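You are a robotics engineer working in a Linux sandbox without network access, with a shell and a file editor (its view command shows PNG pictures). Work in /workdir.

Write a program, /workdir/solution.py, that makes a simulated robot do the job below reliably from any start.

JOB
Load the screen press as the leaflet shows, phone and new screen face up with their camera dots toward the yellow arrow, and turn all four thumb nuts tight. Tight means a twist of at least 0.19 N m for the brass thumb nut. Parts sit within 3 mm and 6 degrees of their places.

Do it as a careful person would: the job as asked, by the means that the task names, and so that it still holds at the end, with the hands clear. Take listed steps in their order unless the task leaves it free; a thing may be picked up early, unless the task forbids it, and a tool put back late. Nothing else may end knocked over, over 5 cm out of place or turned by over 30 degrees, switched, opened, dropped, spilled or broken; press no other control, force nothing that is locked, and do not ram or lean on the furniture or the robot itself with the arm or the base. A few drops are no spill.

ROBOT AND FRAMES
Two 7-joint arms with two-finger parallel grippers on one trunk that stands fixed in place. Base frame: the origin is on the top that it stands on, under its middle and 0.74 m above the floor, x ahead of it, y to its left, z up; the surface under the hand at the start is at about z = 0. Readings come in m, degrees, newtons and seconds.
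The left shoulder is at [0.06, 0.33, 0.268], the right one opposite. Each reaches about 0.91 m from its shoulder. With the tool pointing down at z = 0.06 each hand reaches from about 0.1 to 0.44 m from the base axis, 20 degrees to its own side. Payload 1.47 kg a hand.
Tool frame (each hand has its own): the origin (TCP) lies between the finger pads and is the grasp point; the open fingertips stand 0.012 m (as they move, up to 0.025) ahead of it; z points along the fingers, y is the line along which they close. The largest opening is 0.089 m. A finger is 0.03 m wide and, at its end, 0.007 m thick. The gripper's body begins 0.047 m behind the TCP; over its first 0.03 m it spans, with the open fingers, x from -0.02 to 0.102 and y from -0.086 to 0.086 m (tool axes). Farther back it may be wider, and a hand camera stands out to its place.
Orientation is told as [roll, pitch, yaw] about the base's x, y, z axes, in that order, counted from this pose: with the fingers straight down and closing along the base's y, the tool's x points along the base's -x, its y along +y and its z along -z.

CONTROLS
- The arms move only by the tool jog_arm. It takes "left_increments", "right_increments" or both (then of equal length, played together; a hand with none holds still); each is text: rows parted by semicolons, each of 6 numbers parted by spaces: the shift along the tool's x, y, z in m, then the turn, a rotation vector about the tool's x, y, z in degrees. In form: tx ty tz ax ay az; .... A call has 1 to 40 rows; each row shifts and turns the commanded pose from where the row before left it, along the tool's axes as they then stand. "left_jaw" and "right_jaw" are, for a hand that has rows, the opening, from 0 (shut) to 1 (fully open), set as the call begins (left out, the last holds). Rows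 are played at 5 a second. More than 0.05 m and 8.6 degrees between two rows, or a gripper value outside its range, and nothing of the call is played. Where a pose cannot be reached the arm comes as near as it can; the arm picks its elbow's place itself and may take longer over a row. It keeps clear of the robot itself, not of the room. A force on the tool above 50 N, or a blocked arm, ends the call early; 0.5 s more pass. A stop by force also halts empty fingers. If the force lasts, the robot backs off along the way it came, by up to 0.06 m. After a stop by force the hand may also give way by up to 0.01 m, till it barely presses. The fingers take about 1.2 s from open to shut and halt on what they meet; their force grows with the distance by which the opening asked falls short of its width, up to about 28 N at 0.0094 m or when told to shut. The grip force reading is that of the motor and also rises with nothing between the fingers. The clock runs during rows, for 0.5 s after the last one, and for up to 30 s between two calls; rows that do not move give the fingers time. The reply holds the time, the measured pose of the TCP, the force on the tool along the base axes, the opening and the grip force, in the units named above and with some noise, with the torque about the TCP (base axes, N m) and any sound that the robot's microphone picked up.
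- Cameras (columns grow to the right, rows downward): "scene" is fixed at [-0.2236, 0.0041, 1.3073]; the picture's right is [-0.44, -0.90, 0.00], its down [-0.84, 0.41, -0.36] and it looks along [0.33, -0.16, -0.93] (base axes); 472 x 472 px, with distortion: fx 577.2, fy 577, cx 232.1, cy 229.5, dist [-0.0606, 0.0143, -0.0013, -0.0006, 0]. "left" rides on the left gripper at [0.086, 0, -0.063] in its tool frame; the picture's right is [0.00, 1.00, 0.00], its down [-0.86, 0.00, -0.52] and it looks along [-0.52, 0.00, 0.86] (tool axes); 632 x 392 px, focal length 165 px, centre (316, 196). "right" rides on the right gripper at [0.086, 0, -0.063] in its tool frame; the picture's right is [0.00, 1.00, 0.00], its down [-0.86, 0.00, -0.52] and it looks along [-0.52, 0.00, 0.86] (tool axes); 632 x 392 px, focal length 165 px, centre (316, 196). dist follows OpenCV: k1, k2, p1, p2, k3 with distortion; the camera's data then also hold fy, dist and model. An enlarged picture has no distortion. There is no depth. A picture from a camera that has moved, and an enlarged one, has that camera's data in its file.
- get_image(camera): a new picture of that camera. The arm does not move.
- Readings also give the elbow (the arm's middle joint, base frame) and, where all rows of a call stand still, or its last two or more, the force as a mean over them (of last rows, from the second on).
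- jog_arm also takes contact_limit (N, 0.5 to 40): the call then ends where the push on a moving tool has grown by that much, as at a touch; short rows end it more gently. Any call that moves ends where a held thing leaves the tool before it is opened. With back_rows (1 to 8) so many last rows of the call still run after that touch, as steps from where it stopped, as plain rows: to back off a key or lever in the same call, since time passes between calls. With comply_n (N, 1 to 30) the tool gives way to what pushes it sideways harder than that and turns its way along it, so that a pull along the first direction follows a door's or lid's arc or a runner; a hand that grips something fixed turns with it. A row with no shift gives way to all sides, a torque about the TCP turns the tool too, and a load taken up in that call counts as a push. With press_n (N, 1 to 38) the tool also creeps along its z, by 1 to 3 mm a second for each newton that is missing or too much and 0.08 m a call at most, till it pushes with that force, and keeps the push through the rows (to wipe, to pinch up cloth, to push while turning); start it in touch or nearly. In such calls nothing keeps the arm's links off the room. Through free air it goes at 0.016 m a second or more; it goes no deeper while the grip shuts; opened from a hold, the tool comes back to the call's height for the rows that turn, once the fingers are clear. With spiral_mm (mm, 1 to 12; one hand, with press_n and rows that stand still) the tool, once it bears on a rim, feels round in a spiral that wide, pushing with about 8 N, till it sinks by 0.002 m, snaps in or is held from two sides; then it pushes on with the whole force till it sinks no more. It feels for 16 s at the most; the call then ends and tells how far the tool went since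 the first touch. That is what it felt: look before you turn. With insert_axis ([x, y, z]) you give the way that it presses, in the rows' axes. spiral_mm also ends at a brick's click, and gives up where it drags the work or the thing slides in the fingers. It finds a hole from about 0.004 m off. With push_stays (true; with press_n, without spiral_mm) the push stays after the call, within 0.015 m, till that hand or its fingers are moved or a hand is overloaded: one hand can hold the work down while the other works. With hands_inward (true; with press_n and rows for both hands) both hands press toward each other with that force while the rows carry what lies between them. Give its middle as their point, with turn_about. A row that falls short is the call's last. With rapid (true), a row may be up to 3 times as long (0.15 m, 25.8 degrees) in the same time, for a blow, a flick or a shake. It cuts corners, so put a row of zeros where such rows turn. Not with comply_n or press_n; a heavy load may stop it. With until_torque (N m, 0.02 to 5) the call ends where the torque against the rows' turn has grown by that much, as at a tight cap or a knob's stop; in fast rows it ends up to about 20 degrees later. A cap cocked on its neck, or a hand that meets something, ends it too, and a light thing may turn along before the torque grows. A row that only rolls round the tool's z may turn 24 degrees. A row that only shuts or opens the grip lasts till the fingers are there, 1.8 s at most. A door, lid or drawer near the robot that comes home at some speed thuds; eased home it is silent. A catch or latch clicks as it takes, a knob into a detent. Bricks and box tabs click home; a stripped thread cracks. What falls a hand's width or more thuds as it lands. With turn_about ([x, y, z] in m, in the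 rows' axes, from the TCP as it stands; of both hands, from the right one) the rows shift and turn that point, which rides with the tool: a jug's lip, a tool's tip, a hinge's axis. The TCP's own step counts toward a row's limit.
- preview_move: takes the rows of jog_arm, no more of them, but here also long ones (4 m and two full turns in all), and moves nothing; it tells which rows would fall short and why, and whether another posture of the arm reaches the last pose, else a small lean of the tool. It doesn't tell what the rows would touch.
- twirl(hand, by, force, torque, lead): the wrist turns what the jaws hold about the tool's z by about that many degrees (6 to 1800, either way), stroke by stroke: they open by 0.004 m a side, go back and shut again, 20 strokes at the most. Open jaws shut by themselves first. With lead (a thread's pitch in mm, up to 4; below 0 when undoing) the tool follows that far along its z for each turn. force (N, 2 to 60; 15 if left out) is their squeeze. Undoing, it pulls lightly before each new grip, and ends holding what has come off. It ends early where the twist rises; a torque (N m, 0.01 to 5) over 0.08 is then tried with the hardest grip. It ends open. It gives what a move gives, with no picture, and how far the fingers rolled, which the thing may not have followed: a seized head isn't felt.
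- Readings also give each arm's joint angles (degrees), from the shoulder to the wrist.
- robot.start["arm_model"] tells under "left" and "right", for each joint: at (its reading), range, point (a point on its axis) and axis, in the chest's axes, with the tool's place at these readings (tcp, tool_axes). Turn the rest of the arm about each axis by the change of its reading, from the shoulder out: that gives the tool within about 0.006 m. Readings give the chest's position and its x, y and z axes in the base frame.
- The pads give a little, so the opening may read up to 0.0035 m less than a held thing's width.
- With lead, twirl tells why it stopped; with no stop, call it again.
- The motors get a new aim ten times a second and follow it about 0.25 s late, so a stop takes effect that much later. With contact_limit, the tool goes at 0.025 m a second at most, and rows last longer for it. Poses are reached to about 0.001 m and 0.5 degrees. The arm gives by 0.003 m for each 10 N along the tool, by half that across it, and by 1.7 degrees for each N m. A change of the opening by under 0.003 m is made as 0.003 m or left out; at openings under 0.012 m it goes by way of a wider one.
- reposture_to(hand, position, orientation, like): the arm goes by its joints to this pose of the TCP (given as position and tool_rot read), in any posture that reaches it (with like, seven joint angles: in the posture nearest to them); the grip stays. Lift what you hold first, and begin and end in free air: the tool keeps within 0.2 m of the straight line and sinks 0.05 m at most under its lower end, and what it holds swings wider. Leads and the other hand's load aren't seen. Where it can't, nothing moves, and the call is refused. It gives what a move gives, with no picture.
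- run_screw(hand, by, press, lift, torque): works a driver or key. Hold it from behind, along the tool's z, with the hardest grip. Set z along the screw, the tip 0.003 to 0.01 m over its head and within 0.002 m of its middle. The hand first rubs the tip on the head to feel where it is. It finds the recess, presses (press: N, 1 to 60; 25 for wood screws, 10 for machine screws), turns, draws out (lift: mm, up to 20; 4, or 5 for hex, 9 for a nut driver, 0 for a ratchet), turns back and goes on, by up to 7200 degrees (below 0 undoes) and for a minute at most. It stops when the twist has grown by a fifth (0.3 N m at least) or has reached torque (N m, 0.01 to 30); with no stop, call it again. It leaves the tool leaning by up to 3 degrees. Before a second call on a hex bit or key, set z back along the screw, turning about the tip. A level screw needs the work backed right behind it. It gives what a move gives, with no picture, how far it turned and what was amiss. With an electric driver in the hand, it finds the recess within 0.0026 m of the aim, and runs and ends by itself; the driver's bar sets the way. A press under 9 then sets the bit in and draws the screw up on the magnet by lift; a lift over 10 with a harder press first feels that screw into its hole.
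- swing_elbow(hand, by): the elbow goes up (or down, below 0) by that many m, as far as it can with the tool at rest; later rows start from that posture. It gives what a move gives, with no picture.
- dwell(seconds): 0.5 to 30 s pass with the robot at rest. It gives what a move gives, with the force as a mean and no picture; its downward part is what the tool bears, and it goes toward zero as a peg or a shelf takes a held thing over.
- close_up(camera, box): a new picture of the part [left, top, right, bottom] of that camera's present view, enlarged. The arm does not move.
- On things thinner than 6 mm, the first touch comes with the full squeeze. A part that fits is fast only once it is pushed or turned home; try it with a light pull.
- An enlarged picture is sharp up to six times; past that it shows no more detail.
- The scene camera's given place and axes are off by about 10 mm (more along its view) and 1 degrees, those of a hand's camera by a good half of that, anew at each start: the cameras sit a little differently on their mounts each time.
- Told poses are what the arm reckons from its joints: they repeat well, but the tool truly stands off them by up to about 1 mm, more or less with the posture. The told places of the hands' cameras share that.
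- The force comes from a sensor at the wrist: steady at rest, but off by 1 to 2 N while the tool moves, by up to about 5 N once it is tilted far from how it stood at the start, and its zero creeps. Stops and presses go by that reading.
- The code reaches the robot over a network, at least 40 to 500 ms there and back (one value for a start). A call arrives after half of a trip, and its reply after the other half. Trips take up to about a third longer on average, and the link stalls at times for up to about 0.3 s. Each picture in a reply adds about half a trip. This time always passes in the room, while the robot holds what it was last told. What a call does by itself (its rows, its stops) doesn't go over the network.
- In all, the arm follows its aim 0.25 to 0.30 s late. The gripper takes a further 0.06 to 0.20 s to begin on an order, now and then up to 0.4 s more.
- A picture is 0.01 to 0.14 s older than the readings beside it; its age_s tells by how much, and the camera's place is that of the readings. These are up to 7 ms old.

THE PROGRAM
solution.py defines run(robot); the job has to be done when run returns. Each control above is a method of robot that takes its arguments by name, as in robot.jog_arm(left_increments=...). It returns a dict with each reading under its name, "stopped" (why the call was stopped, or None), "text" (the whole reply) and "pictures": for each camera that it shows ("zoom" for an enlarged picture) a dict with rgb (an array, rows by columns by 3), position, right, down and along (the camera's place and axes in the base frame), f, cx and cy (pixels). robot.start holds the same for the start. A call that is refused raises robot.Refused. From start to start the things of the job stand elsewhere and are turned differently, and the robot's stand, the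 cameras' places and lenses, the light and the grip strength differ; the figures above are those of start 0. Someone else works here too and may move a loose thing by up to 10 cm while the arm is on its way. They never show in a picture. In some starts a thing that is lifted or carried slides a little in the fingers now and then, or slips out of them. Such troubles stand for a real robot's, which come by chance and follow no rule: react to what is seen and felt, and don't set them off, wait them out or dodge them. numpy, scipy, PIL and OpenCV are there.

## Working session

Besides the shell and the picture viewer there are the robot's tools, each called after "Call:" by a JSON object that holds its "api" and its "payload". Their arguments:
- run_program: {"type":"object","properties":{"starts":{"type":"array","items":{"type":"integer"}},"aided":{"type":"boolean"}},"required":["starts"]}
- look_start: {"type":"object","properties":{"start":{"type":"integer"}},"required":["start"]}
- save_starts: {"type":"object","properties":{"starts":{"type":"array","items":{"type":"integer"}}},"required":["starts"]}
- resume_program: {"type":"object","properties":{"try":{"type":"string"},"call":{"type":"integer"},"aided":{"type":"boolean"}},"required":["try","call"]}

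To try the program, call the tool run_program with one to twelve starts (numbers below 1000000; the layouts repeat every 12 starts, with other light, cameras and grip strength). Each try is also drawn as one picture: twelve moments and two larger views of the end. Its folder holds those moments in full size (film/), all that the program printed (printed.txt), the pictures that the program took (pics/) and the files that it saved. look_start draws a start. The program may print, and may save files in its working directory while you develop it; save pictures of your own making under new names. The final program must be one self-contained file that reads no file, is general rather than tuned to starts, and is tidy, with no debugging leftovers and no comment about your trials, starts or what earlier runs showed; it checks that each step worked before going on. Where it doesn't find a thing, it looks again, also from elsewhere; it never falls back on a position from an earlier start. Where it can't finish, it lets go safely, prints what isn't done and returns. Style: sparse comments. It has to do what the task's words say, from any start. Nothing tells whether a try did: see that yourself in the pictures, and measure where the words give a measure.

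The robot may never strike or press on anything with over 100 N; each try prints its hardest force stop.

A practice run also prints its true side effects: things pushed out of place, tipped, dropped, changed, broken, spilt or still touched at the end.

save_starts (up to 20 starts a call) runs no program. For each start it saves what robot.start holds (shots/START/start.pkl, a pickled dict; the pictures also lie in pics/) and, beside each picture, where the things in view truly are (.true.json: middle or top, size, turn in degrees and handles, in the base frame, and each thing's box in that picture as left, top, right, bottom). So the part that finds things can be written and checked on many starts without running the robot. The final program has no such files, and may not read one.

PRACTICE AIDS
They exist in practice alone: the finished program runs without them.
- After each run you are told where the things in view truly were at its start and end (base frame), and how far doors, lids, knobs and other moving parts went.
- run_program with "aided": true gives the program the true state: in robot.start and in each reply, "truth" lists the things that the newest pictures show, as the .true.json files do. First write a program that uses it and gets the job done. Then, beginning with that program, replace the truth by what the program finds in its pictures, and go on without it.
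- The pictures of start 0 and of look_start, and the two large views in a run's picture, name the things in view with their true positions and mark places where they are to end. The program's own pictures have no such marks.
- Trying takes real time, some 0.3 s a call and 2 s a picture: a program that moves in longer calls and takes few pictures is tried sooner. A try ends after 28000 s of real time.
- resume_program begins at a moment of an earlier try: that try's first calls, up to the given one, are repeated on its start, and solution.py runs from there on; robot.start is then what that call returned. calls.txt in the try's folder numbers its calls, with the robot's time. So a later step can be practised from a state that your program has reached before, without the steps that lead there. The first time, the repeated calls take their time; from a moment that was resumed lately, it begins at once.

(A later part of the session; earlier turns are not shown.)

View /workdir/v/scenes0.png

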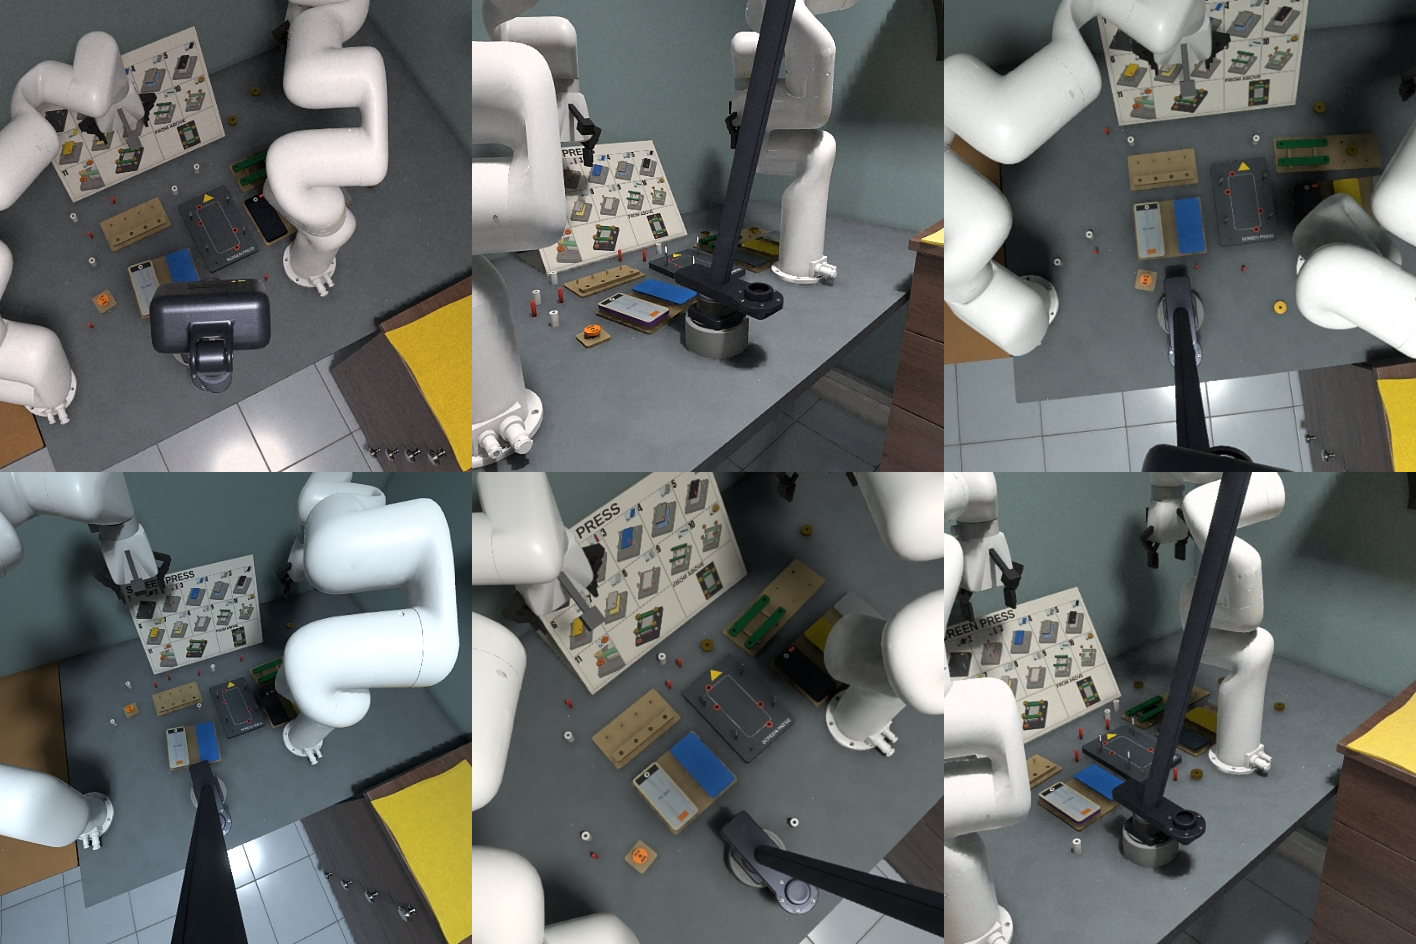

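View /workdir/v/scenes1.png

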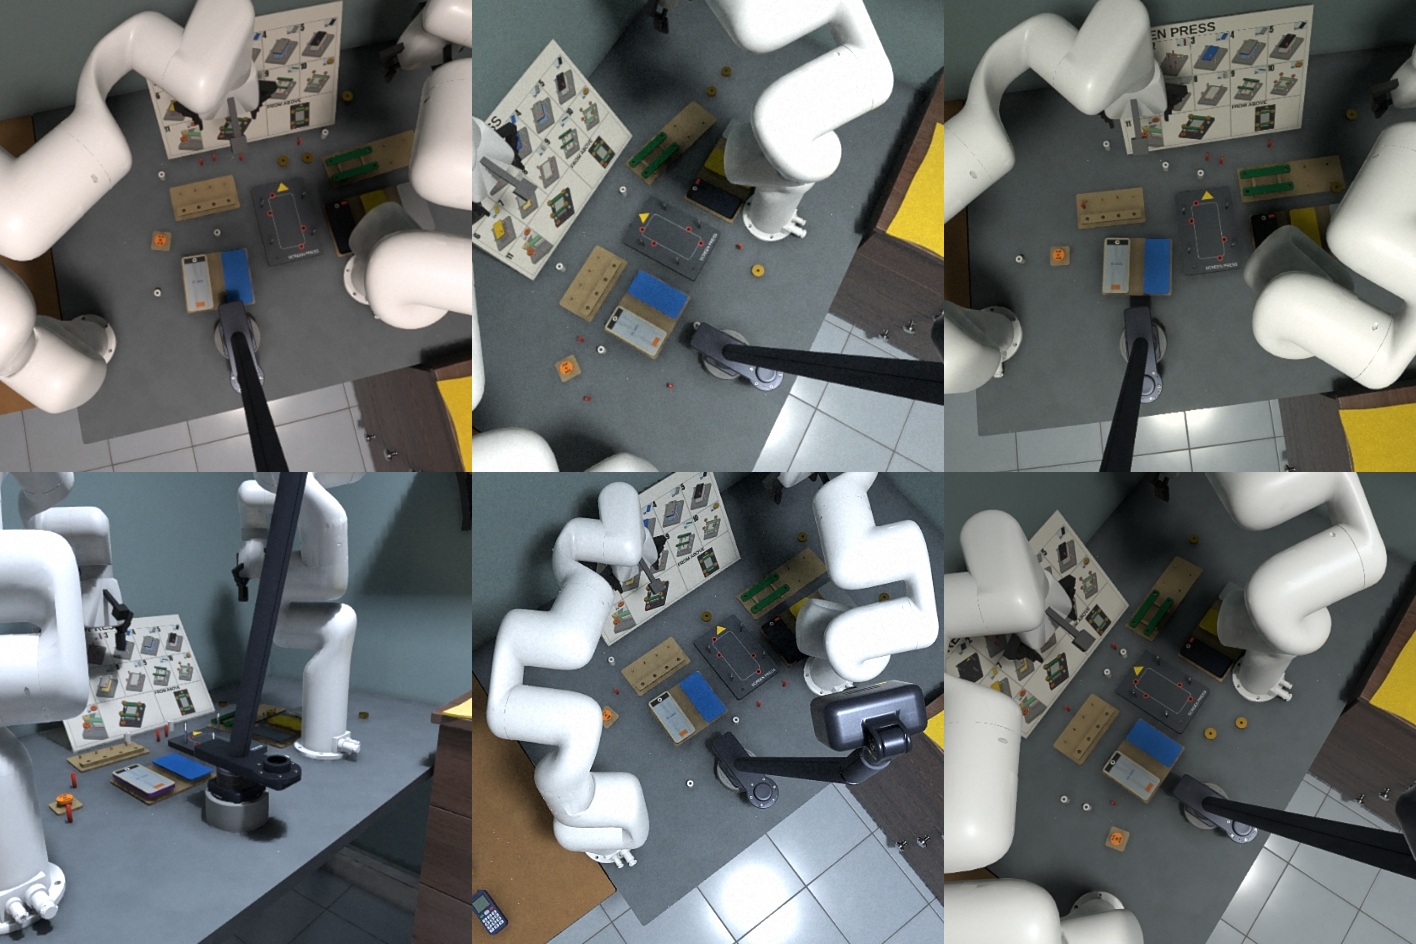

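View /workdir/v/hands0.png

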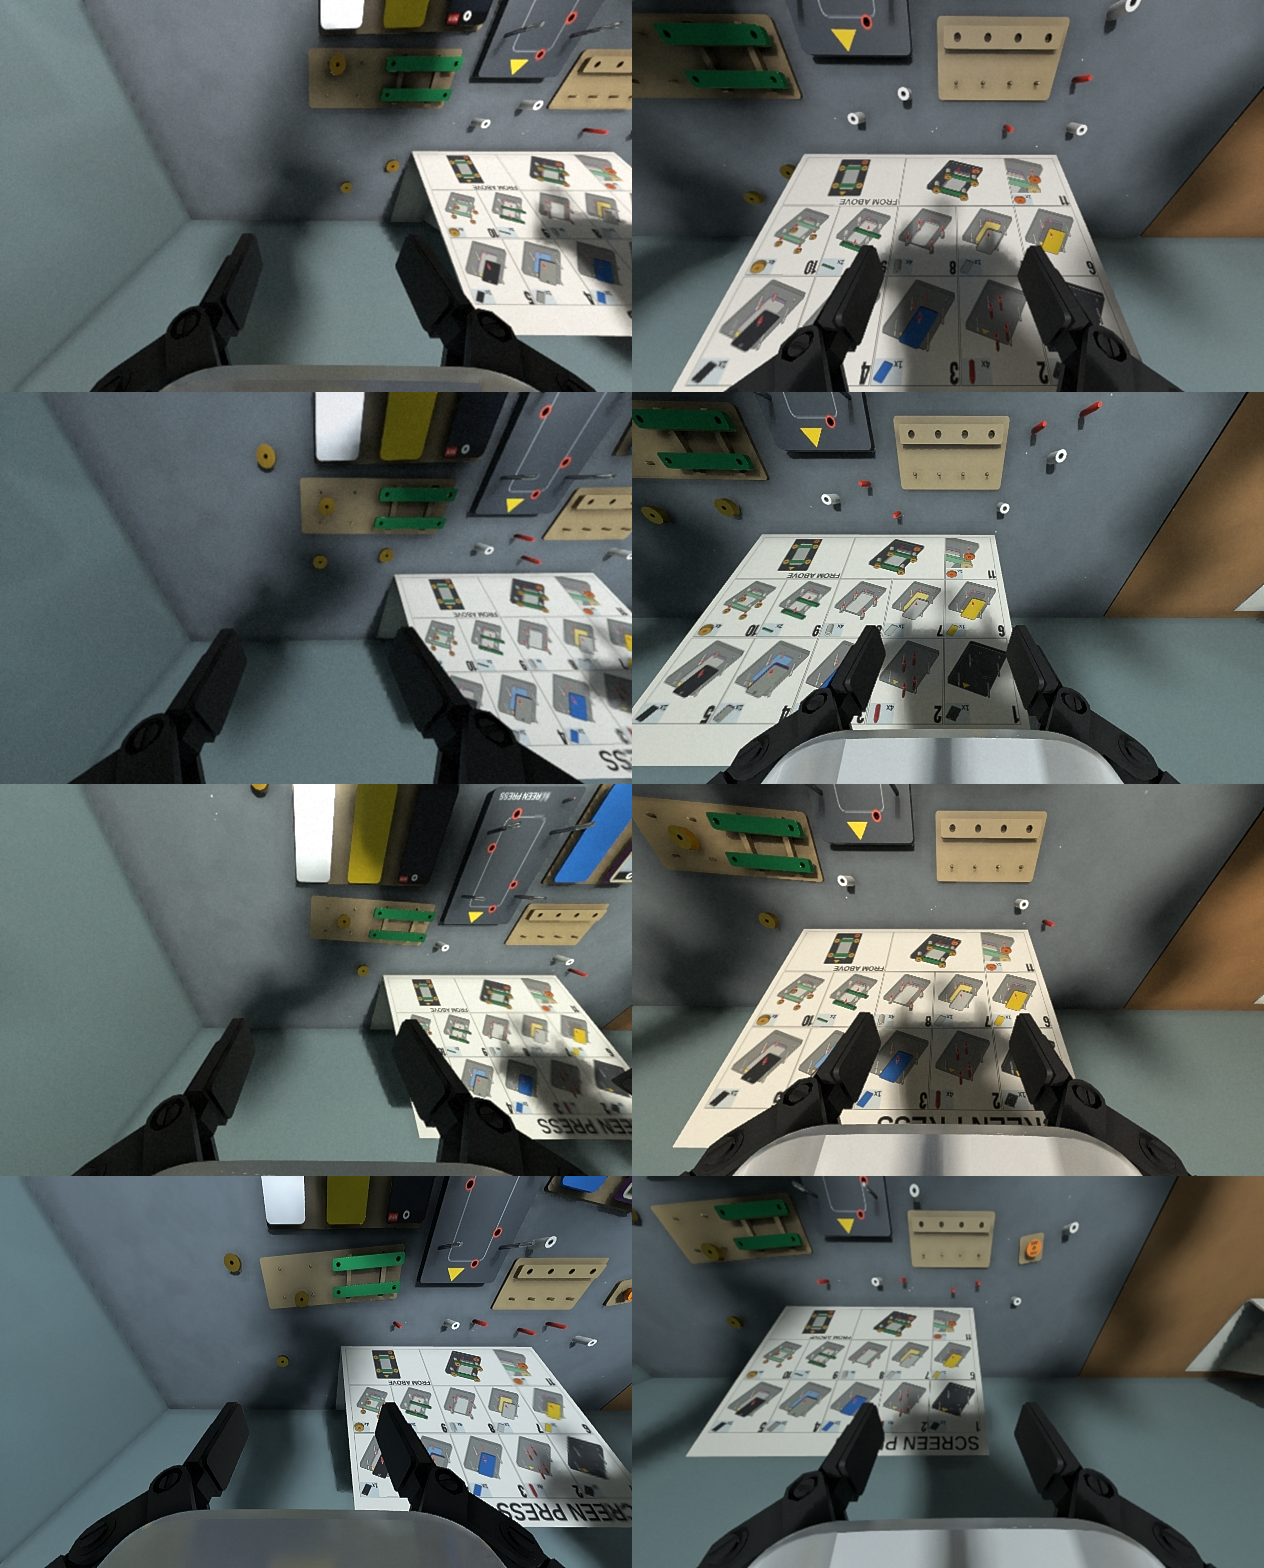

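```bash
cd /workdir; python3 -c "
import json
for i in range(12):
    d=json.load(open(f'shots/{i}/pics/000_scene.true.json'))
    print('--',i, [k for k in d if k!='things'])
    for t in sorted(d['things'],key=lambda t:t['name']): print('  ',t['name'],t['centre'],t['yaw'],t['tilt'],t['foot_top_z'],{k:v for k,v in t.items() if k not in ('name','centre','yaw','tilt','foot_top_z','size','box')} or '')
"
cat > solution.py <<'E'
import numpy as np
from PIL import Image
def run(robot):
    print(robot.start.get('truth'))
    r=robot.close_up(camera='scene',box=[50,20,230,200])
    print(r['text']); print({k:(v if k!='rgb' else v.shape) for k,v in r['pictures']['zoom'].items()})
    r=robot.jog_arm(left_increments='; '.join(['0.03 0 -0.02 0 0 0']*5))
    print(r['text'], r['pictures'].keys())
    r=robot.get_image(camera='left')
    print(r['text'], r['pictures'].keys())
    r=robot.close_up(camera='left',box=[160,150,480,392])
    print({k:(v if k!='rgb' else v.shape) for k,v in r['pictures']['zoom'].items()})
    r=robot.close_up(camera='scene',box=[50,20,230,200])
    r=robot.close_up(camera='scene',box=[170,180,260,280])
E
```

```text
-- 0 ['time_s']
   blue bed mat [0.158, -0.048, 0.015] -97.0 0 [0.013, 0.016] 
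   brass thumb nut [0.484, -0.336, 0.007] 79.0 0 [0.0, 0.013] 
   green cross bar [0.311, -0.332, 0.017] -90.0 0 [0.013, 0.021] 
   green cross bar [0.353, -0.332, 0.017] -90.0 0 [0.013, 0.021] 
   new glass screen [0.204, -0.288, 0.014] -88.0 0 [0.013, 0.015] 
   orange job token [0.187, 0.144, 0.016] -82.0 0 [0.013, 0.018] 
   purple phone body [0.169, 0.041, 0.017] -97.0 0 [0.013, 0.021] 
   red stop peg [0.144, 0.192, 0.016] 143.0 0 [0.0, 0.031] 
   red stop peg [0.35, 0.111, 0.016] 143.0 0 [0.0, 0.031] 
   red stop peg [0.41, 0.028, 0.016] -141.0 0 [0.0, 0.031] 
   silver pressure plate [0.209, -0.468, 0.017] -88.0 0 [0.013, 0.021] 
   white spacer sleeve [0.41, 0.131, 0.012] -44.0 0 [0.0, 0.025] 
   white spacer sleeve [0.367, -0.12, 0.012] -63.0 0 [0.0, 0.025] 
   white spacer sleeve [0.397, -0.194, 0.012] 171.0 0 [0.0, 0.025] 
   white spacer sleeve [0.284, 0.131, 0.012] 174.0 0 [0.0, 0.025] 
   yellow cushion pad [0.207, -0.378, 0.015] -88.0 0 [0.013, 0.017] 
-- 1 ['time_s']
   blue bed mat [0.18, -0.038, 0.015] -77.0 0 [0.013, 0.016] 
   green cross bar [0.298, -0.343, 0.017] -91.0 0 [0.013, 0.021] 
   green cross bar [0.34, -0.343, 0.017] -91.0 0 [0.013, 0.021] 
   new glass screen [0.191, -0.292, 0.014] -89.0 0 [0.013, 0.015] 
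   orange job token [0.146, 0.139, 0.016] -93.0 0 [0.013, 0.018] 
   purple phone body [0.16, 0.05, 0.017] -77.0 0 [0.013, 0.021] 
   red stop peg [0.287, 0.178, 0.016] 96.0 0 [0.0, 0.031] 
   red stop peg [0.367, -0.127, 0.016] -165.0 0 [0.0, 0.031] 
   red stop peg [0.304, 0.118, 0.016] 75.0 0 [0.0, 0.031] 
   red stop peg [0.409, -0.086, 0.016] 143.0 0 [0.0, 0.031] 
   silver pressure plate [0.193, -0.472, 0.017] -89.0 0 [0.013, 0.021] 
   white spacer sleeve [0.399, 0.087, 0.012] 40.0 0 [0.0, 0.025] 
   white spacer sleeve [0.231, 0.165, 0.012] 122.0 0 [0.0, 0.025] 
   white spacer sleeve [0.334, 0.153, 0.012] -42.0 0 [0.0, 0.025] 
   white spacer sleeve [0.387, -0.187, 0.012] -34.0 0 [0.0, 0.025] 
   yellow cushion pad [0.192, -0.382, 0.015] -89.0 0 [0.013, 0.017] 
-- 2 ['time_s']
   blue bed mat [0.192, -0.042, 0.015] -90.0 0 [0.013, 0.016] 
   brass thumb nut [0.437, -0.381, 0.007] 83.0 0 [0.0, 0.013] 
   brass thumb nut [-0.013, -0.218, 0.007] -101.0 0 [0.0, 0.013] 
   brass thumb nut [0.323, -0.437, 0.012] 121.0 0 [0.005, 0.018] 
   green cross bar [0.309, -0.321, 0.017] -94.0 0 [0.013, 0.021] 
   green cross bar [0.351, -0.324, 0.017] -94.0 0 [0.013, 0.021] 
   new glass screen [0.196, -0.318, 0.014] -91.0 0 [0.013, 0.015] 
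   orange job token [0.082, 0.068, 0.016] -107.0 0 [0.013, 0.018] 
   purple phone body [0.192, 0.048, 0.017] -90.0 0 [0.013, 0.021] 
   red stop peg [0.437, 0.121, 0.016] 4.0 0 [0.0, 0.031] 
   silver pressure plate [0.192, -0.498, 0.017] -91.0 0 [0.013, 0.021] 
   white spacer sleeve [0.197, 0.182, 0.012] -122.0 0 [0.0, 0.025] 
   white spacer sleeve [0.143, 0.258, 0.012] -56.0 0 [0.0, 0.025] 
   white spacer sleeve [0.406, 0.068, 0.012] 43.0 0 [0.0, 0.025] 
   white spacer sleeve [0.374, -0.219, 0.012] -68.0 0 [0.0, 0.025] 
   yellow cushion pad [0.194, -0.408, 0.015] -91.0 0 [0.013, 0.017] 
-- 3 ['time_s']
   blue bed mat [0.149, -0.043, 0.015] -99.0 0 [0.013, 0.016] 
   green cross bar [0.296, -0.334, 0.017] -86.0 0 [0.013, 0.021] 
   green cross bar [0.337, -0.331, 0.017] -86.0 0 [0.013, 0.021] 
   new glass screen [0.185, -0.285, 0.014] -90.0 0 [0.013, 0.015] 
   orange job token [0.343, 0.159, 0.016] -80.0 0 [0.013, 0.018] 
   purple phone body [0.164, 0.046, 0.017] -99.0 0 [0.013, 0.021] 
   red stop peg [0.397, -0.095, 0.016] -47.0 0 [0.0, 0.031] 
   red stop peg [0.401, -0.257, 0.016] 118.0 0 [0.0, 0.031] 
   red stop peg [0.415, 0.008, 0.016] -9.0 0 [0.0, 0.031] 
   red stop peg [0.402, 0.06, 0.016] -92.0 0 [0.0, 0.031] 
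   silver pressure plate [0.186, -0.465, 0.017] -90.0 0 [0.013, 0.021] 
   white spacer sleeve [0.436, 0.146, 0.012] 135.0 0 [0.0, 0.025] 
   white spacer sleeve [0.271, -0.058, 0.012] -147.0 0 [0.0, 0.025] 
   white spacer sleeve [0.314, 0.219, 0.012] 121.0 0 [0.0, 0.025] 
   white spacer sleeve [0.4, -0.148, 0.012] -17.0 0 [0.0, 0.025] 
   yellow cushion pad [0.185, -0.375, 0.015] -90.0 0 [0.013, 0.017] 
-- 4 ['time_s']
   blue bed mat [0.192, -0.042, 0.015] -90.0 0 [0.013, 0.016] 
   green cross bar [0.32, -0.329, 0.017] -84.0 0 [0.013, 0.021] 
   green cross bar [0.362, -0.324, 0.017] -84.0 0 [0.013, 0.021] 
   new glass screen [0.195, -0.319, 0.014] -88.0 0 [0.013, 0.015] 
   orange job token [0.14, 0.151, 0.016] -80.0 0 [0.013, 0.018] 
   purple phone body [0.192, 0.048, 0.017] -90.0 0 [0.013, 0.021] 
   red stop peg [0.355, -0.1, 0.016] 157.0 0 [0.0, 0.031] 
   red stop peg [0.453, 0.07, 0.016] 65.0 0 [0.0, 0.031] 
   red stop peg [0.377, -0.147, 0.016] -130.0 0 [0.0, 0.031] 
   red stop peg [0.193, 0.211, 0.016] -45.0 0 [0.0, 0.031] 
   silver pressure plate [0.201, -0.498, 0.017] -88.0 0 [0.013, 0.021] 
   white spacer sleeve [0.001, -0.093, 0.012] 72.0 0 [0.0, 0.025] 
   white spacer sleeve [0.4, 0.111, 0.012] 138.0 0 [0.0, 0.025] 
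   white spacer sleeve [0.23, 0.201, 0.012] -171.0 0 [0.0, 0.025] 
   white spacer sleeve [0.408, -0.127, 0.012] -102.0 0 [0.0, 0.025] 
   yellow cushion pad [0.198, -0.409, 0.015] -88.0 0 [0.013, 0.017] 
-- 5 ['time_s']
   blue bed mat [0.194, -0.057, 0.015] -88.0 0 [0.013, 0.016] 
   green cross bar [0.311, -0.332, 0.017] -90.0 0 [0.013, 0.021] 
   green cross bar [0.353, -0.332, 0.017] -90.0 0 [0.013, 0.021] 
   new glass screen [0.192, -0.302, 0.014] -90.0 0 [0.013, 0.015] 
   orange job token [0.29, 0.165, 0.016] -98.0 0 [0.013, 0.018] 
   purple phone body [0.191, 0.033, 0.017] -88.0 0 [0.013, 0.021] 
   red stop peg [0.104, -0.177, 0.016] 12.0 0 [0.0, 0.031] 
   red stop peg [0.369, -0.142, 0.016] 75.0 0 [0.0, 0.031] 
   red stop peg [0.355, -0.211, 0.016] -55.0 0 [0.0, 0.031] 
   red stop peg [0.306, -0.078, 0.016] 171.0 0 [0.0, 0.031] 
   silver pressure plate [0.192, -0.482, 0.017] -90.0 0 [0.013, 0.021] 
   white spacer sleeve [0.391, -0.243, 0.012] 28.0 0 [0.0, 0.025] 
   white spacer sleeve [0.088, 0.098, 0.012] 96.0 0 [0.0, 0.025] 
   white spacer sleeve [0.339, 0.095, 0.017] 125.0 0 [0.005, 0.03] 
   white spacer sleeve [0.41, -0.29, 0.012] -179.0 0 [0.0, 0.025] 
   yellow cushion pad [0.192, -0.392, 0.015] -90.0 0 [0.013, 0.017] 
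-- 6 ['time_s']
   blue bed mat [0.13, -0.029, 0.015] -95.0 0 [0.013, 0.016] 
   green cross bar [0.312, -0.363, 0.017] -85.0 0 [0.013, 0.021] 
   green cross bar [0.353, -0.36, 0.017] -85.0 0 [0.013, 0.021] 
   new glass screen [0.188, -0.299, 0.014] -88.0 0 [0.013, 0.015] 
   orange job token [0.252, 0.124, 0.016] -108.0 0 [0.013, 0.018] 
   purple phone body [0.137, 0.061, 0.017] -95.0 0 [0.013, 0.021] 
   red stop peg [0.418, -0.008, 0.016] -38.0 0 [0.0, 0.031] 
   red stop peg [0.422, -0.04, 0.016] 74.0 0 [0.0, 0.031] 
   red stop peg [0.416, -0.251, 0.016] 66.0 0 [0.0, 0.031] 
   red stop peg [0.408, -0.104, 0.016] -17.0 0 [0.0, 0.031] 
   silver pressure plate [0.196, -0.479, 0.017] -88.0 0 [0.013, 0.021] 
   white spacer sleeve [0.239, -0.008, 0.012] 97.0 0 [0.0, 0.025] 
   white spacer sleeve [0.405, 0.09, 0.012] 79.0 0 [0.0, 0.025] 
   white spacer sleeve [0.423, -0.317, 0.012] 174.0 0 [0.0, 0.025] 
   white spacer sleeve [0.134, 0.153, 0.012] 119.0 0 [0.0, 0.025] 
   yellow cushion pad [0.192, -0.389, 0.015] -88.0 0 [0.013, 0.017] 
-- 7 ['time_s']
   blue bed mat [0.192, -0.042, 0.015] -90.0 0 [0.013, 0.016] 
   brass thumb nut [0.024, -0.197, 0.007] -18.0 0 [0.0, 0.013] 
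   brass thumb nut [0.336, -0.635, 0.007] -115.0 0 [0.0, 0.013] 
   green cross bar [0.352, -0.326, 0.017] -104.0 0 [0.013, 0.021] 
   green cross bar [0.393, -0.336, 0.017] -104.0 0 [0.013, 0.021] 
   new glass screen [0.192, -0.302, 0.014] -90.0 0 [0.013, 0.015] 
   orange job token [0.279, 0.185, 0.016] -122.0 0 [0.013, 0.018] 
   purple phone body [0.192, 0.048, 0.017] -90.0 0 [0.013, 0.021] 
   red stop peg [0.285, 0.121, 0.016] 177.0 0 [0.0, 0.031] 
   red stop peg [0.207, 0.215, 0.016] 124.0 0 [0.0, 0.031] 
   silver pressure plate [0.192, -0.482, 0.017] -90.0 0 [0.013, 0.021] 
   white spacer sleeve [0.387, -0.215, 0.012] 132.0 0 [0.0, 0.025] 
   white spacer sleeve [0.084, -0.024, 0.012] 150.0 0 [0.0, 0.025] 
   white spacer sleeve [0.234, 0.117, 0.012] 165.0 0 [0.0, 0.025] 
   white spacer sleeve [0.412, 0.011, 0.012] 8.0 0 [0.0, 0.025] 
   yellow cushion pad [0.192, -0.392, 0.015] -90.0 0 [0.013, 0.017] 
-- 8 ['time_s']
   blue bed mat [0.166, -0.048, 0.015] -98.0 0 [0.013, 0.016] 
   green cross bar [0.31, -0.324, 0.017] -90.0 0 [0.013, 0.021] 
   green cross bar [0.352, -0.323, 0.017] -90.0 0 [0.013, 0.021] 
   new glass screen [0.192, -0.302, 0.014] -90.0 0 [0.013, 0.015] 
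   orange job token [0.219, 0.169, 0.016] -95.0 0 [0.013, 0.018] 
   purple phone body [0.178, 0.041, 0.017] -98.0 0 [0.013, 0.021] 
   red stop peg [0.406, -0.195, 0.016] 41.0 0 [0.0, 0.031] 
   red stop peg [0.393, -0.227, 0.016] 47.0 0 [0.0, 0.031] 
   red stop peg [0.325, 0.104, 0.021] 5.0 0 [0.005, 0.036] 
   red stop peg [0.42, -0.346, 0.016] 39.0 0 [0.0, 0.031] 
   silver pressure plate [0.192, -0.482, 0.017] -90.0 0 [0.013, 0.021] 
   white spacer sleeve [0.219, 0.257, 0.012] -44.0 0 [0.0, 0.025] 
   white spacer sleeve [0.396, -0.096, 0.012] 115.0 0 [0.0, 0.025] 
   white spacer sleeve [0.366, -0.174, 0.012] 102.0 0 [0.0, 0.025] 
   white spacer sleeve [0.467, 0.035, 0.012] 154.0 0 [0.0, 0.025] 
   yellow cushion pad [0.192, -0.392, 0.015] -90.0 0 [0.013, 0.017] 
-- 9 ['time_s']
   blue bed mat [0.192, -0.042, 0.015] -90.0 0 [0.013, 0.016] 
   brass thumb nut [0.105, -0.589, 0.007] 106.0 0 [0.0, 0.013] 
   brass thumb nut [0.463, -0.414, 0.007] -146.0 0 [0.0, 0.013] 
   green cross bar [0.305, -0.324, 0.017] -85.0 0 [0.013, 0.021] 
   green cross bar [0.346, -0.32, 0.017] -85.0 0 [0.013, 0.021] 
   new glass screen [0.192, -0.302, 0.014] -90.0 0 [0.013, 0.015] 
   orange job token [0.226, 0.181, 0.016] -92.0 0 [0.013, 0.018] 
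   purple phone body [0.192, 0.048, 0.017] -90.0 0 [0.013, 0.021] 
   red stop peg [0.379, -0.145, 0.016] -96.0 0 [0.0, 0.031] 
   red stop peg [0.284, 0.137, 0.016] 170.0 0 [0.0, 0.031] 
   red stop peg [0.367, -0.112, 0.016] 49.0 0 [0.0, 0.031] 
   red stop peg [0.174, 0.198, 0.016] -7.0 0 [0.0, 0.031] 
   silver pressure plate [0.192, -0.482, 0.017] -90.0 0 [0.013, 0.021] 
   white spacer sleeve [0.399, -0.049, 0.017] 103.0 0 [0.005, 0.03] 
   white spacer sleeve [0.408, -0.181, 0.012] -119.0 0 [0.0, 0.025] 
   yellow cushion pad [0.192, -0.392, 0.015] -90.0 0 [0.013, 0.017] 
-- 10 ['time_s']
   blue bed mat [0.195, -0.041, 0.015] -91.0 0 [0.013, 0.016] 
   brass thumb nut [0.398, -0.523, 0.007] 166.0 0 [0.0, 0.013] 
   brass thumb nut [0.294, -0.576, 0.007] 69.0 0 [0.0, 0.013] 
   brass thumb nut [0.133, -0.579, 0.007] 55.0 0 [0.0, 0.013] 
   green cross bar [0.303, -0.337, 0.017] -90.0 0 [0.013, 0.021] 
   green cross bar [0.345, -0.337, 0.017] -90.0 0 [0.013, 0.021] 
   new glass screen [0.195, -0.294, 0.014] -92.0 0 [0.013, 0.015] 
   orange job token [0.295, 0.174, 0.016] -78.0 0 [0.013, 0.018] 
   purple phone body [0.198, 0.049, 0.017] -91.0 0 [0.013, 0.021] 
   red stop peg [0.297, 0.224, 0.016] -61.0 0 [0.0, 0.031] 
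   red stop peg [0.331, 0.119, 0.016] 155.0 0 [0.0, 0.031] 
   silver pressure plate [0.188, -0.474, 0.017] -92.0 0 [0.013, 0.021] 
   white spacer sleeve [0.099, -0.069, 0.012] 10.0 0 [0.0, 0.025] 
   white spacer sleeve [0.041, 0.109, 0.012] -167.0 0 [0.0, 0.025] 
   white spacer sleeve [0.405, 0.085, 0.012] 166.0 0 [0.0, 0.025] 
   yellow cushion pad [0.192, -0.384, 0.015] -92.0 0 [0.013, 0.017] 
-- 11 ['time_s']
   blue bed mat [0.177, -0.055, 0.015] -90.0 0 [0.013, 0.016] 
   green cross bar [0.35, -0.328, 0.017] -89.0 0 [0.013, 0.021] 
   green cross bar [0.392, -0.327, 0.017] -89.0 0 [0.013, 0.021] 
   new glass screen [0.192, -0.302, 0.014] -90.0 0 [0.013, 0.015] 
   orange job token [0.124, 0.167, 0.016] -76.0 0 [0.013, 0.018] 
   purple phone body [0.177, 0.035, 0.017] -90.0 0 [0.013, 0.021] 
   red stop peg [0.396, -0.201, 0.016] -71.0 0 [0.0, 0.031] 
   red stop peg [0.401, 0.182, 0.016] 76.0 0 [0.0, 0.031] 
   red stop peg [0.175, 0.109, 0.016] -71.0 0 [0.0, 0.031] 
   red stop peg [0.396, -0.01, 0.016] 108.0 0 [0.0, 0.031] 
   silver pressure plate [0.192, -0.482, 0.017] -90.0 0 [0.013, 0.021] 
   white spacer sleeve [0.368, -0.135, 0.012] -15.0 0 [0.0, 0.025] 
   white spacer sleeve [0.271, 0.162, 0.012] -125.0 0 [0.0, 0.025] 
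   white spacer sleeve [0.219, 0.148, 0.012] -3.0 0 [0.0, 0.025] 
   white spacer sleeve [0.366, -0.199, 0.012] 76.0 0 [0.0, 0.025] 
   yellow cushion pad [0.192, -0.392, 0.015] -90.0 0 [0.013, 0.017] 
```

Call:
{"api": "run_program", "payload": {"starts": [0], "aided": true}}

```text
start 0: the program ran to its end; ended at 3 s after 6 calls; force stops 0; side effects: none; picture: runs/003_start0/film.png
truly, at the start (base frame, m): blue bed mat middle [0.158, -0.048, 0.015], turned -97.0 degrees; purple phone body middle [0.169, 0.041, 0.017], turned -97.0 degrees; new glass screen middle [0.204, -0.288, 0.014], turned -88.0 degrees; yellow cushion pad middle [0.207, -0.378, 0.015], turned -88.0 degrees; silver pressure plate middle [0.209, -0.468, 0.017], turned -88.0 degrees; red stop peg middle [0.144, 0.192, 0.016], turned 143.0 degrees; white spacer sleeve middle [0.41, 0.131, 0.012], turned -44.0 degrees; red stop peg middle [0.35, 0.111, 0.016], turned 143.0 degrees; white spacer sleeve middle [0.367, -0.12, 0.012], turned -63.0 degrees; red stop peg middle [0.41, 0.028, 0.016], turned -141.0 degrees; white spacer sleeve middle [0.397, -0.194, 0.012], turned 171.0 degrees; white spacer sleeve middle [0.284, 0.131, 0.012], turned 174.0 degrees; green cross bar middle [0.311, -0.332, 0.017], turned -90.0 degrees; green cross bar middle [0.353, -0.332, 0.017], turned -90.0 degrees; orange job token middle [0.187, 0.144, 0.016], turned -82.0 degrees; brass thumb nut middle [0.484, -0.336, 0.007], turned 79.0 degrees
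truly, at the end (base frame, m): blue bed mat middle [0.158, -0.048, 0.015], turned -97.0 degrees; purple phone body middle [0.169, 0.041, 0.017], turned -97.0 degrees; new glass screen middle [0.204, -0.288, 0.014], turned -88.0 degrees; yellow cushion pad middle [0.207, -0.378, 0.015], turned -88.0 degrees; silver pressure plate middle [0.209, -0.468, 0.017], turned -88.0 degrees; red stop peg middle [0.144, 0.192, 0.016], turned 143.0 degrees; white spacer sleeve middle [0.41, 0.131, 0.012], turned -44.0 degrees; red stop peg middle [0.35, 0.111, 0.016], turned 143.0 degrees; white spacer sleeve middle [0.367, -0.12, 0.012], turned -63.0 degrees; red stop peg middle [0.41, 0.028, 0.016], turned -141.0 degrees; white spacer sleeve middle [0.397, -0.194, 0.012], turned 171.0 degrees; red stop peg middle [0.068, -0.218, 0.016], turned -106.0 degrees; white spacer sleeve middle [0.284, 0.131, 0.012], turned 174.0 degrees; green cross bar middle [0.311, -0.332, 0.017], turned -90.0 degrees; green cross bar middle [0.353, -0.332, 0.017], turned -90.0 degrees; orange job token middle [0.187, 0.144, 0.016], turned -82.0 degrees
 [0.367, -0.12, 0.012], 'size': [0.014, 0.014, 0.025], 'yaw': -63.0, 'tilt': 0, 'foot_top_z': [0.0, 0.025]}, {'name': 'red stop peg', 'centre': [0.41, 0.028, 0.016], 'size': [0.008, 0.008, 0.031], 'yaw': -141.0, 'tilt': 0, 'foot_top_z': [0.0, 0.031]}, {'name': 'white spacer sleeve', 'centre': [0.397, -0.194, 0.012], 'size': [0.014, 0.014, 0.025], 'yaw': 171.0, 'tilt': 0, 'foot_top_z': [0.0, 0.025]}, {'name': 'white spacer sleeve', 'centre': [0.284, 0.131, 0.012], 'size': [0.014, 0.014, 0.025], 'yaw': 174.0, 'tilt': 0, 'foot_top_z': [0.0, 0.025]}, {'name': 'green cross bar', 'centre': [0.311, -0.332, 0.017], 'size': [0.118, 0.018, 0.008], 'yaw': -90.0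, 'tilt': 0, 'foot_top_z': [0.013, 0.021]}, {'name': 'green cross bar', 'centre': [0.353, -0.332, 0.017], 'size': [0.118, 0.018, 0.008], 'yaw': -90.0, 'tilt': 0, 'foot_top_z': [0.013, 0.021]}, {'name': 'orange job token', 'centre': [0.187, 0.144, 0.016], 'size': [0.026, 0.026, 0.005], 'yaw': -82.0, 'tilt': 0, 'foot_top_z': [0.013, 0.018]}, {'name': 'brass thumb nut', 'centre': [0.484, -0.336, 0.007], 'size': [0.027, 0.027, 0.013], 'yaw': 79.0, 'tilt': 0, 'foot_top_z': [0.0, 0.013]}]
2.59 times; it has an f, cx and cy of its own
{'position': array([-0.2236,  0.0041,  1.3073]), 'right': array([-0.4351, -0.9004,  0.    ]), 'down': array([-0.8396,  0.4057, -0.3614]), 'along': array([ 0.3254, -0.1572, -0.9324]), 'f': 1492.9, 'cx': 476.8, 'cy': 548.2, 'age_s': 0.028, 'rgb': (472, 472, 3)}
t: 1.9
left_position: [0.3084, -0.0594, 0.3202]
left_tool_rot: [0.0, -0.1, 0.0]
left_force: [0.0, -0.3, -0.2]
left_wrist_torque: [0.06, 0.0, -0.01]
left_opening: 0.0888
left_grasp_force: 0.0
left_joint angles: [40.1, -3.7, 16.7, 105.7, 1.0, 77.7, -123.4]
left_elbow: [0.074, 0.2977, 0.5643]
right_position: [0.4389, -0.4925, 0.2904]
right_tool_rot: [-0.1, 0.0, -0.1]
right_force: [0.1, 0.0, 0.0]
right_wrist_torque: [0.0, 0.02, 0.0]
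right_opening: 0.0888
right_grasp_force: 0.0
right_joint angles: [-71.1, -18.0, 42.0, 119.9, 12.3, 74.0, 146.1]
right_elbow: [0.076, -0.268, 0.5592]
left joints allow a turn about the tool's z of: [50.0, -300.0]
chest position: [0.0, 0.0, 0.2679]
chest axes: [[1.0, 0.0, 0.0], [0.0, 1.0, 0.0], [0.0, 0.0, 1.0]] dict_keys([])
taken dict_keys(['left'])
{'position': array([ 0.223 , -0.0591,  0.3828]), 'right': array([0.0011, 1.    , 0.0015]), 'down': array([ 0.8554, -0.0018,  0.5179]), 'along': array([ 5.179e-01,  7.000e-04, -8.554e-01]), 'f': 267.7, 'cx': 309.5, 'cy': 74.5, 'age_s': 0.015, 'rgb': (392, 632, 3)}
```

```bash
cd /workdir; ls -R runs/003_start0; cat runs/003_start0/calls.txt; head -c 1500 runs/003_start0/printed.txt
```

```text
runs/003_start0:
calls.txt
film
film.png
pics
printed.txt
solution.py

runs/003_start0/film:
00_0s.png
01_0s.png
02_0s.png
03_0s.png
04_0s.png
05_0s.png
06_3s.png
07_3s.png
08_3s.png
09_3s.png
10_3s.png
11_3s.png

runs/003_start0/pics:
000_left.json
000_left.png
000_right.json
000_right.png
000_scene.json
000_scene.png
001_zoom.json
001_zoom.png
003_left.json
003_left.png
004_zoom.json
004_zoom.png
005_zoom.json
005_zoom.png
006_zoom.json
006_zoom.png
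1 0.1 s close_up
2 1.9 s jog_arm
3 2.0 s get_image
4 2.2 s close_up
5 2.3 s close_up
6 2.5 s close_up
[{'name': 'blue bed mat', 'centre': [0.158, -0.048, 0.015], 'size': [0.058, 0.124, 0.003], 'yaw': -97.0, 'tilt': 0, 'foot_top_z': [0.013, 0.016]}, {'name': 'purple phone body', 'centre': [0.169, 0.041, 0.017], 'size': [0.058, 0.124, 0.008], 'yaw': -97.0, 'tilt': 0, 'foot_top_z': [0.013, 0.021]}, {'name': 'new glass screen', 'centre': [0.204, -0.288, 0.014], 'size': [0.058, 0.124, 0.002], 'yaw': -88.0, 'tilt': 0, 'foot_top_z': [0.013, 0.015]}, {'name': 'yellow cushion pad', 'centre': [0.207, -0.378, 0.015], 'size': [0.058, 0.124, 0.004], 'yaw': -88.0, 'tilt': 0, 'foot_top_z': [0.013, 0.017]}, {'name': 'silver pressure plate', 'centre': [0.209, -0.468, 0.017], 'size': [0.058, 0.124, 0.008], 'yaw': -88.0, 'tilt': 0, 'foot_top_z': [0.013, 0.021]}, {'name': 'red stop peg', 'centre': [0.144, 0.192, 0.016], 'size': [0.008, 0.008, 0.031], 'yaw': 143.0, 'tilt': 0, 'foot_top_z': [0.0, 0.031]}, {'name': 'white spacer sleeve', 'centre': [0.41, 0.131, 0.012], 'size': [0.014, 0.014, 0.025], 'yaw': -44.0, 'tilt': 0, 'foot_top_z': [0.0, 0.025]}, {'name': 'red stop peg', 'centre': [0.35, 0.111, 0.016], 'size': [0.008, 0.008, 0.031], 'yaw': 143.0, 'tilt': 0, 'foot_top_z': [0.0, 0.031]}, {'name': 'white spacer sleeve', 'centre': [0.367, -0.12, 0.012], 'size': [0.014, 0.014, 0.025], 'yaw': -63.0, 'tilt': 0, 'foot_top_z': [0.0, 0.025]}, {'name': 'red stop peg', 'centre': [0.41, 0.028, 0.016], 'size': [0.008, 0.008, 0.031], 'yaw': -141.0, 'tilt': 0, 'foot_top_z': [0.0, 0.031]}, {'name': 'white spa
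```

View /workdir/runs/003_start0/film.png

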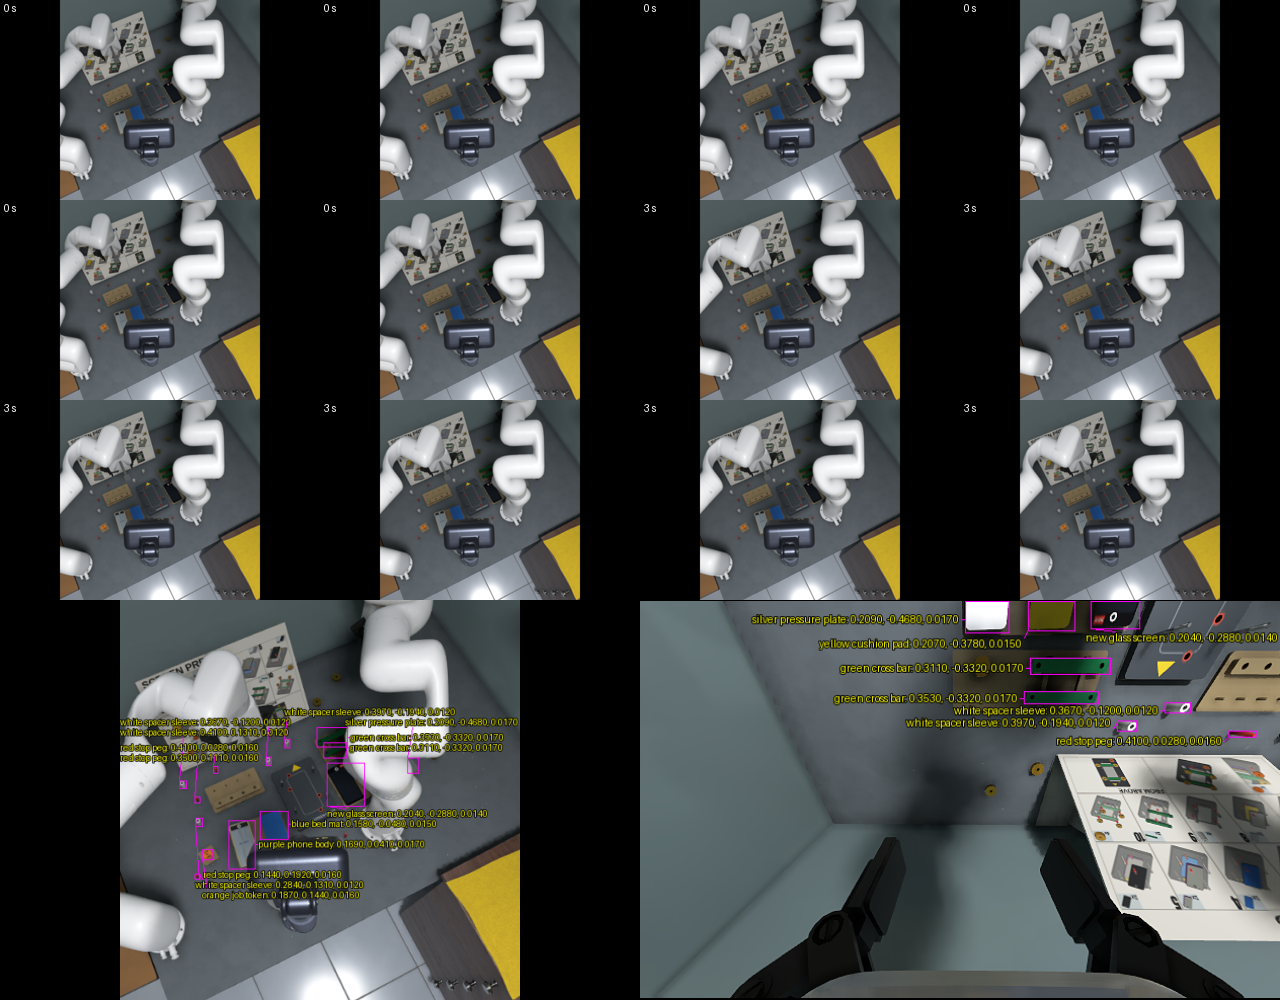

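View /workdir/runs/003_start0/pics/003_left.png

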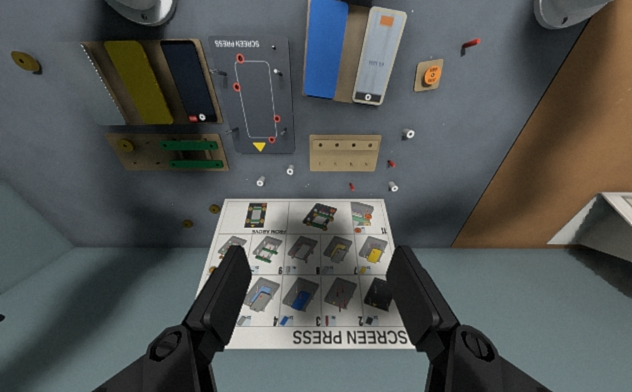

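View /workdir/runs/003_start0/pics/006_zoom.png

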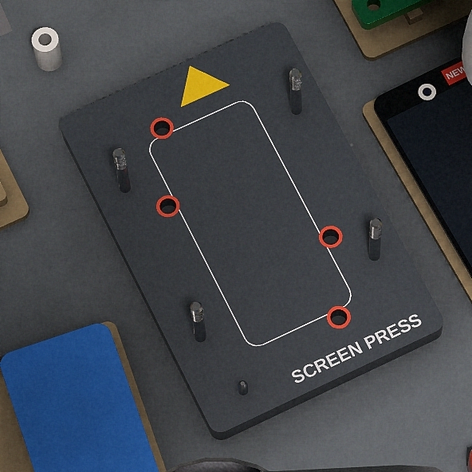

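```bash
cd /workdir; cat > solution.py <<'E'
import numpy as np
from PIL import Image
def run(robot):
    r=robot.jog_arm(left_increments='; '.join(['0.03 0 -0.0 0 0 0']*4))
    r=robot.jog_arm(left_increments='; '.join(['0.0 0 -0.0 0 -5 0']*3))
    r=robot.get_image(camera='left')
    print(r['text'])
    for j in range(3):
      for i in range(3):
        r=robot.close_up(camera='left',box=[170+i*100,130+j*62,170+i*100+105,130+j*62+65])
E
```

```text
(no output)
```

Call:
{"api": "run_program", "payload": {"starts": [0]}}

```text
start 0: the program ran to its end; ended at 4 s after 12 calls; force stops 0; side effects: none; picture: runs/004_start0/film.png
truly, at the start (base frame, m): blue bed mat middle [0.158, -0.048, 0.015], turned -97.0 degrees; purple phone body middle [0.169, 0.041, 0.017], turned -97.0 degrees; new glass screen middle [0.204, -0.288, 0.014], turned -88.0 degrees; yellow cushion pad middle [0.207, -0.378, 0.015], turned -88.0 degrees; silver pressure plate middle [0.209, -0.468, 0.017], turned -88.0 degrees; red stop peg middle [0.144, 0.192, 0.016], turned 143.0 degrees; white spacer sleeve middle [0.41, 0.131, 0.012], turned -44.0 degrees; red stop peg middle [0.35, 0.111, 0.016], turned 143.0 degrees; white spacer sleeve middle [0.367, -0.12, 0.012], turned -63.0 degrees; red stop peg middle [0.41, 0.028, 0.016], turned -141.0 degrees; white spacer sleeve middle [0.397, -0.194, 0.012], turned 171.0 degrees; white spacer sleeve middle [0.284, 0.131, 0.012], turned 174.0 degrees; green cross bar middle [0.311, -0.332, 0.017], turned -90.0 degrees; green cross bar middle [0.353, -0.332, 0.017], turned -90.0 degrees; orange job token middle [0.187, 0.144, 0.016], turned -82.0 degrees; brass thumb nut middle [0.484, -0.336, 0.007],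 turned 79.0 degrees
truly, at the end (base frame, m): blue bed mat middle [0.158, -0.048, 0.015], turned -97.0 degrees; purple phone body middle [0.169, 0.041, 0.017], turned -97.0 degrees; new glass screen middle [0.204, -0.288, 0.014], turned -88.0 degrees; yellow cushion pad middle [0.207, -0.378, 0.015], turned -88.0 degrees; silver pressure plate middle [0.209, -0.468, 0.017], turned -88.0 degrees; red stop peg middle [0.144, 0.192, 0.016], turned 143.0 degrees; white spacer sleeve middle [0.41, 0.131, 0.012], turned -44.0 degrees; red stop peg middle [0.35, 0.111, 0.016], turned 143.0 degrees; white spacer sleeve middle [0.367, -0.12, 0.012], turned -63.0 degrees; red stop peg middle [0.41, 0.028, 0.016], turned -141.0 degrees; white spacer sleeve middle [0.397, -0.194, 0.012], turned 171.0 degrees; white spacer sleeve middle [0.284, 0.131, 0.012], turned 174.0 degrees; green cross bar middle [0.311, -0.332, 0.017], turned -90.0 degrees; green cross bar middle [0.353, -0.332, 0.017], turned -90.0 degrees; orange job token middle [0.187, 0.144, 0.016], turned -82.0 degrees; brass thumb nut middle [0.484, -0.336, 0.007], turned 79.0 degrees
taken
```

```bash
cd /workdir; ls runs/004_start0/pics; python3 -c "
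from PIL import Image
import glob
fs=sorted(glob.glob('runs/004_start0/pics/*zoom.png'))
W=Image.new('RGB',(632*3,392*3))
for i,f in enumerate(fs): W.paste(Image.open(f),(632*(i%3),392*(i//3)))
W.rotate(180).save('v/leaf.png')
"
```

```text
000_left.json
000_left.png
000_right.json
000_right.png
000_scene.json
000_scene.png
003_left.json
003_left.png
004_zoom.json
004_zoom.png
005_zoom.json
005_zoom.png
006_zoom.json
006_zoom.png
007_zoom.json
007_zoom.png
008_zoom.json
008_zoom.png
009_zoom.json
009_zoom.png
010_zoom.json
010_zoom.png
011_zoom.json
011_zoom.png
012_zoom.json
012_zoom.png
```

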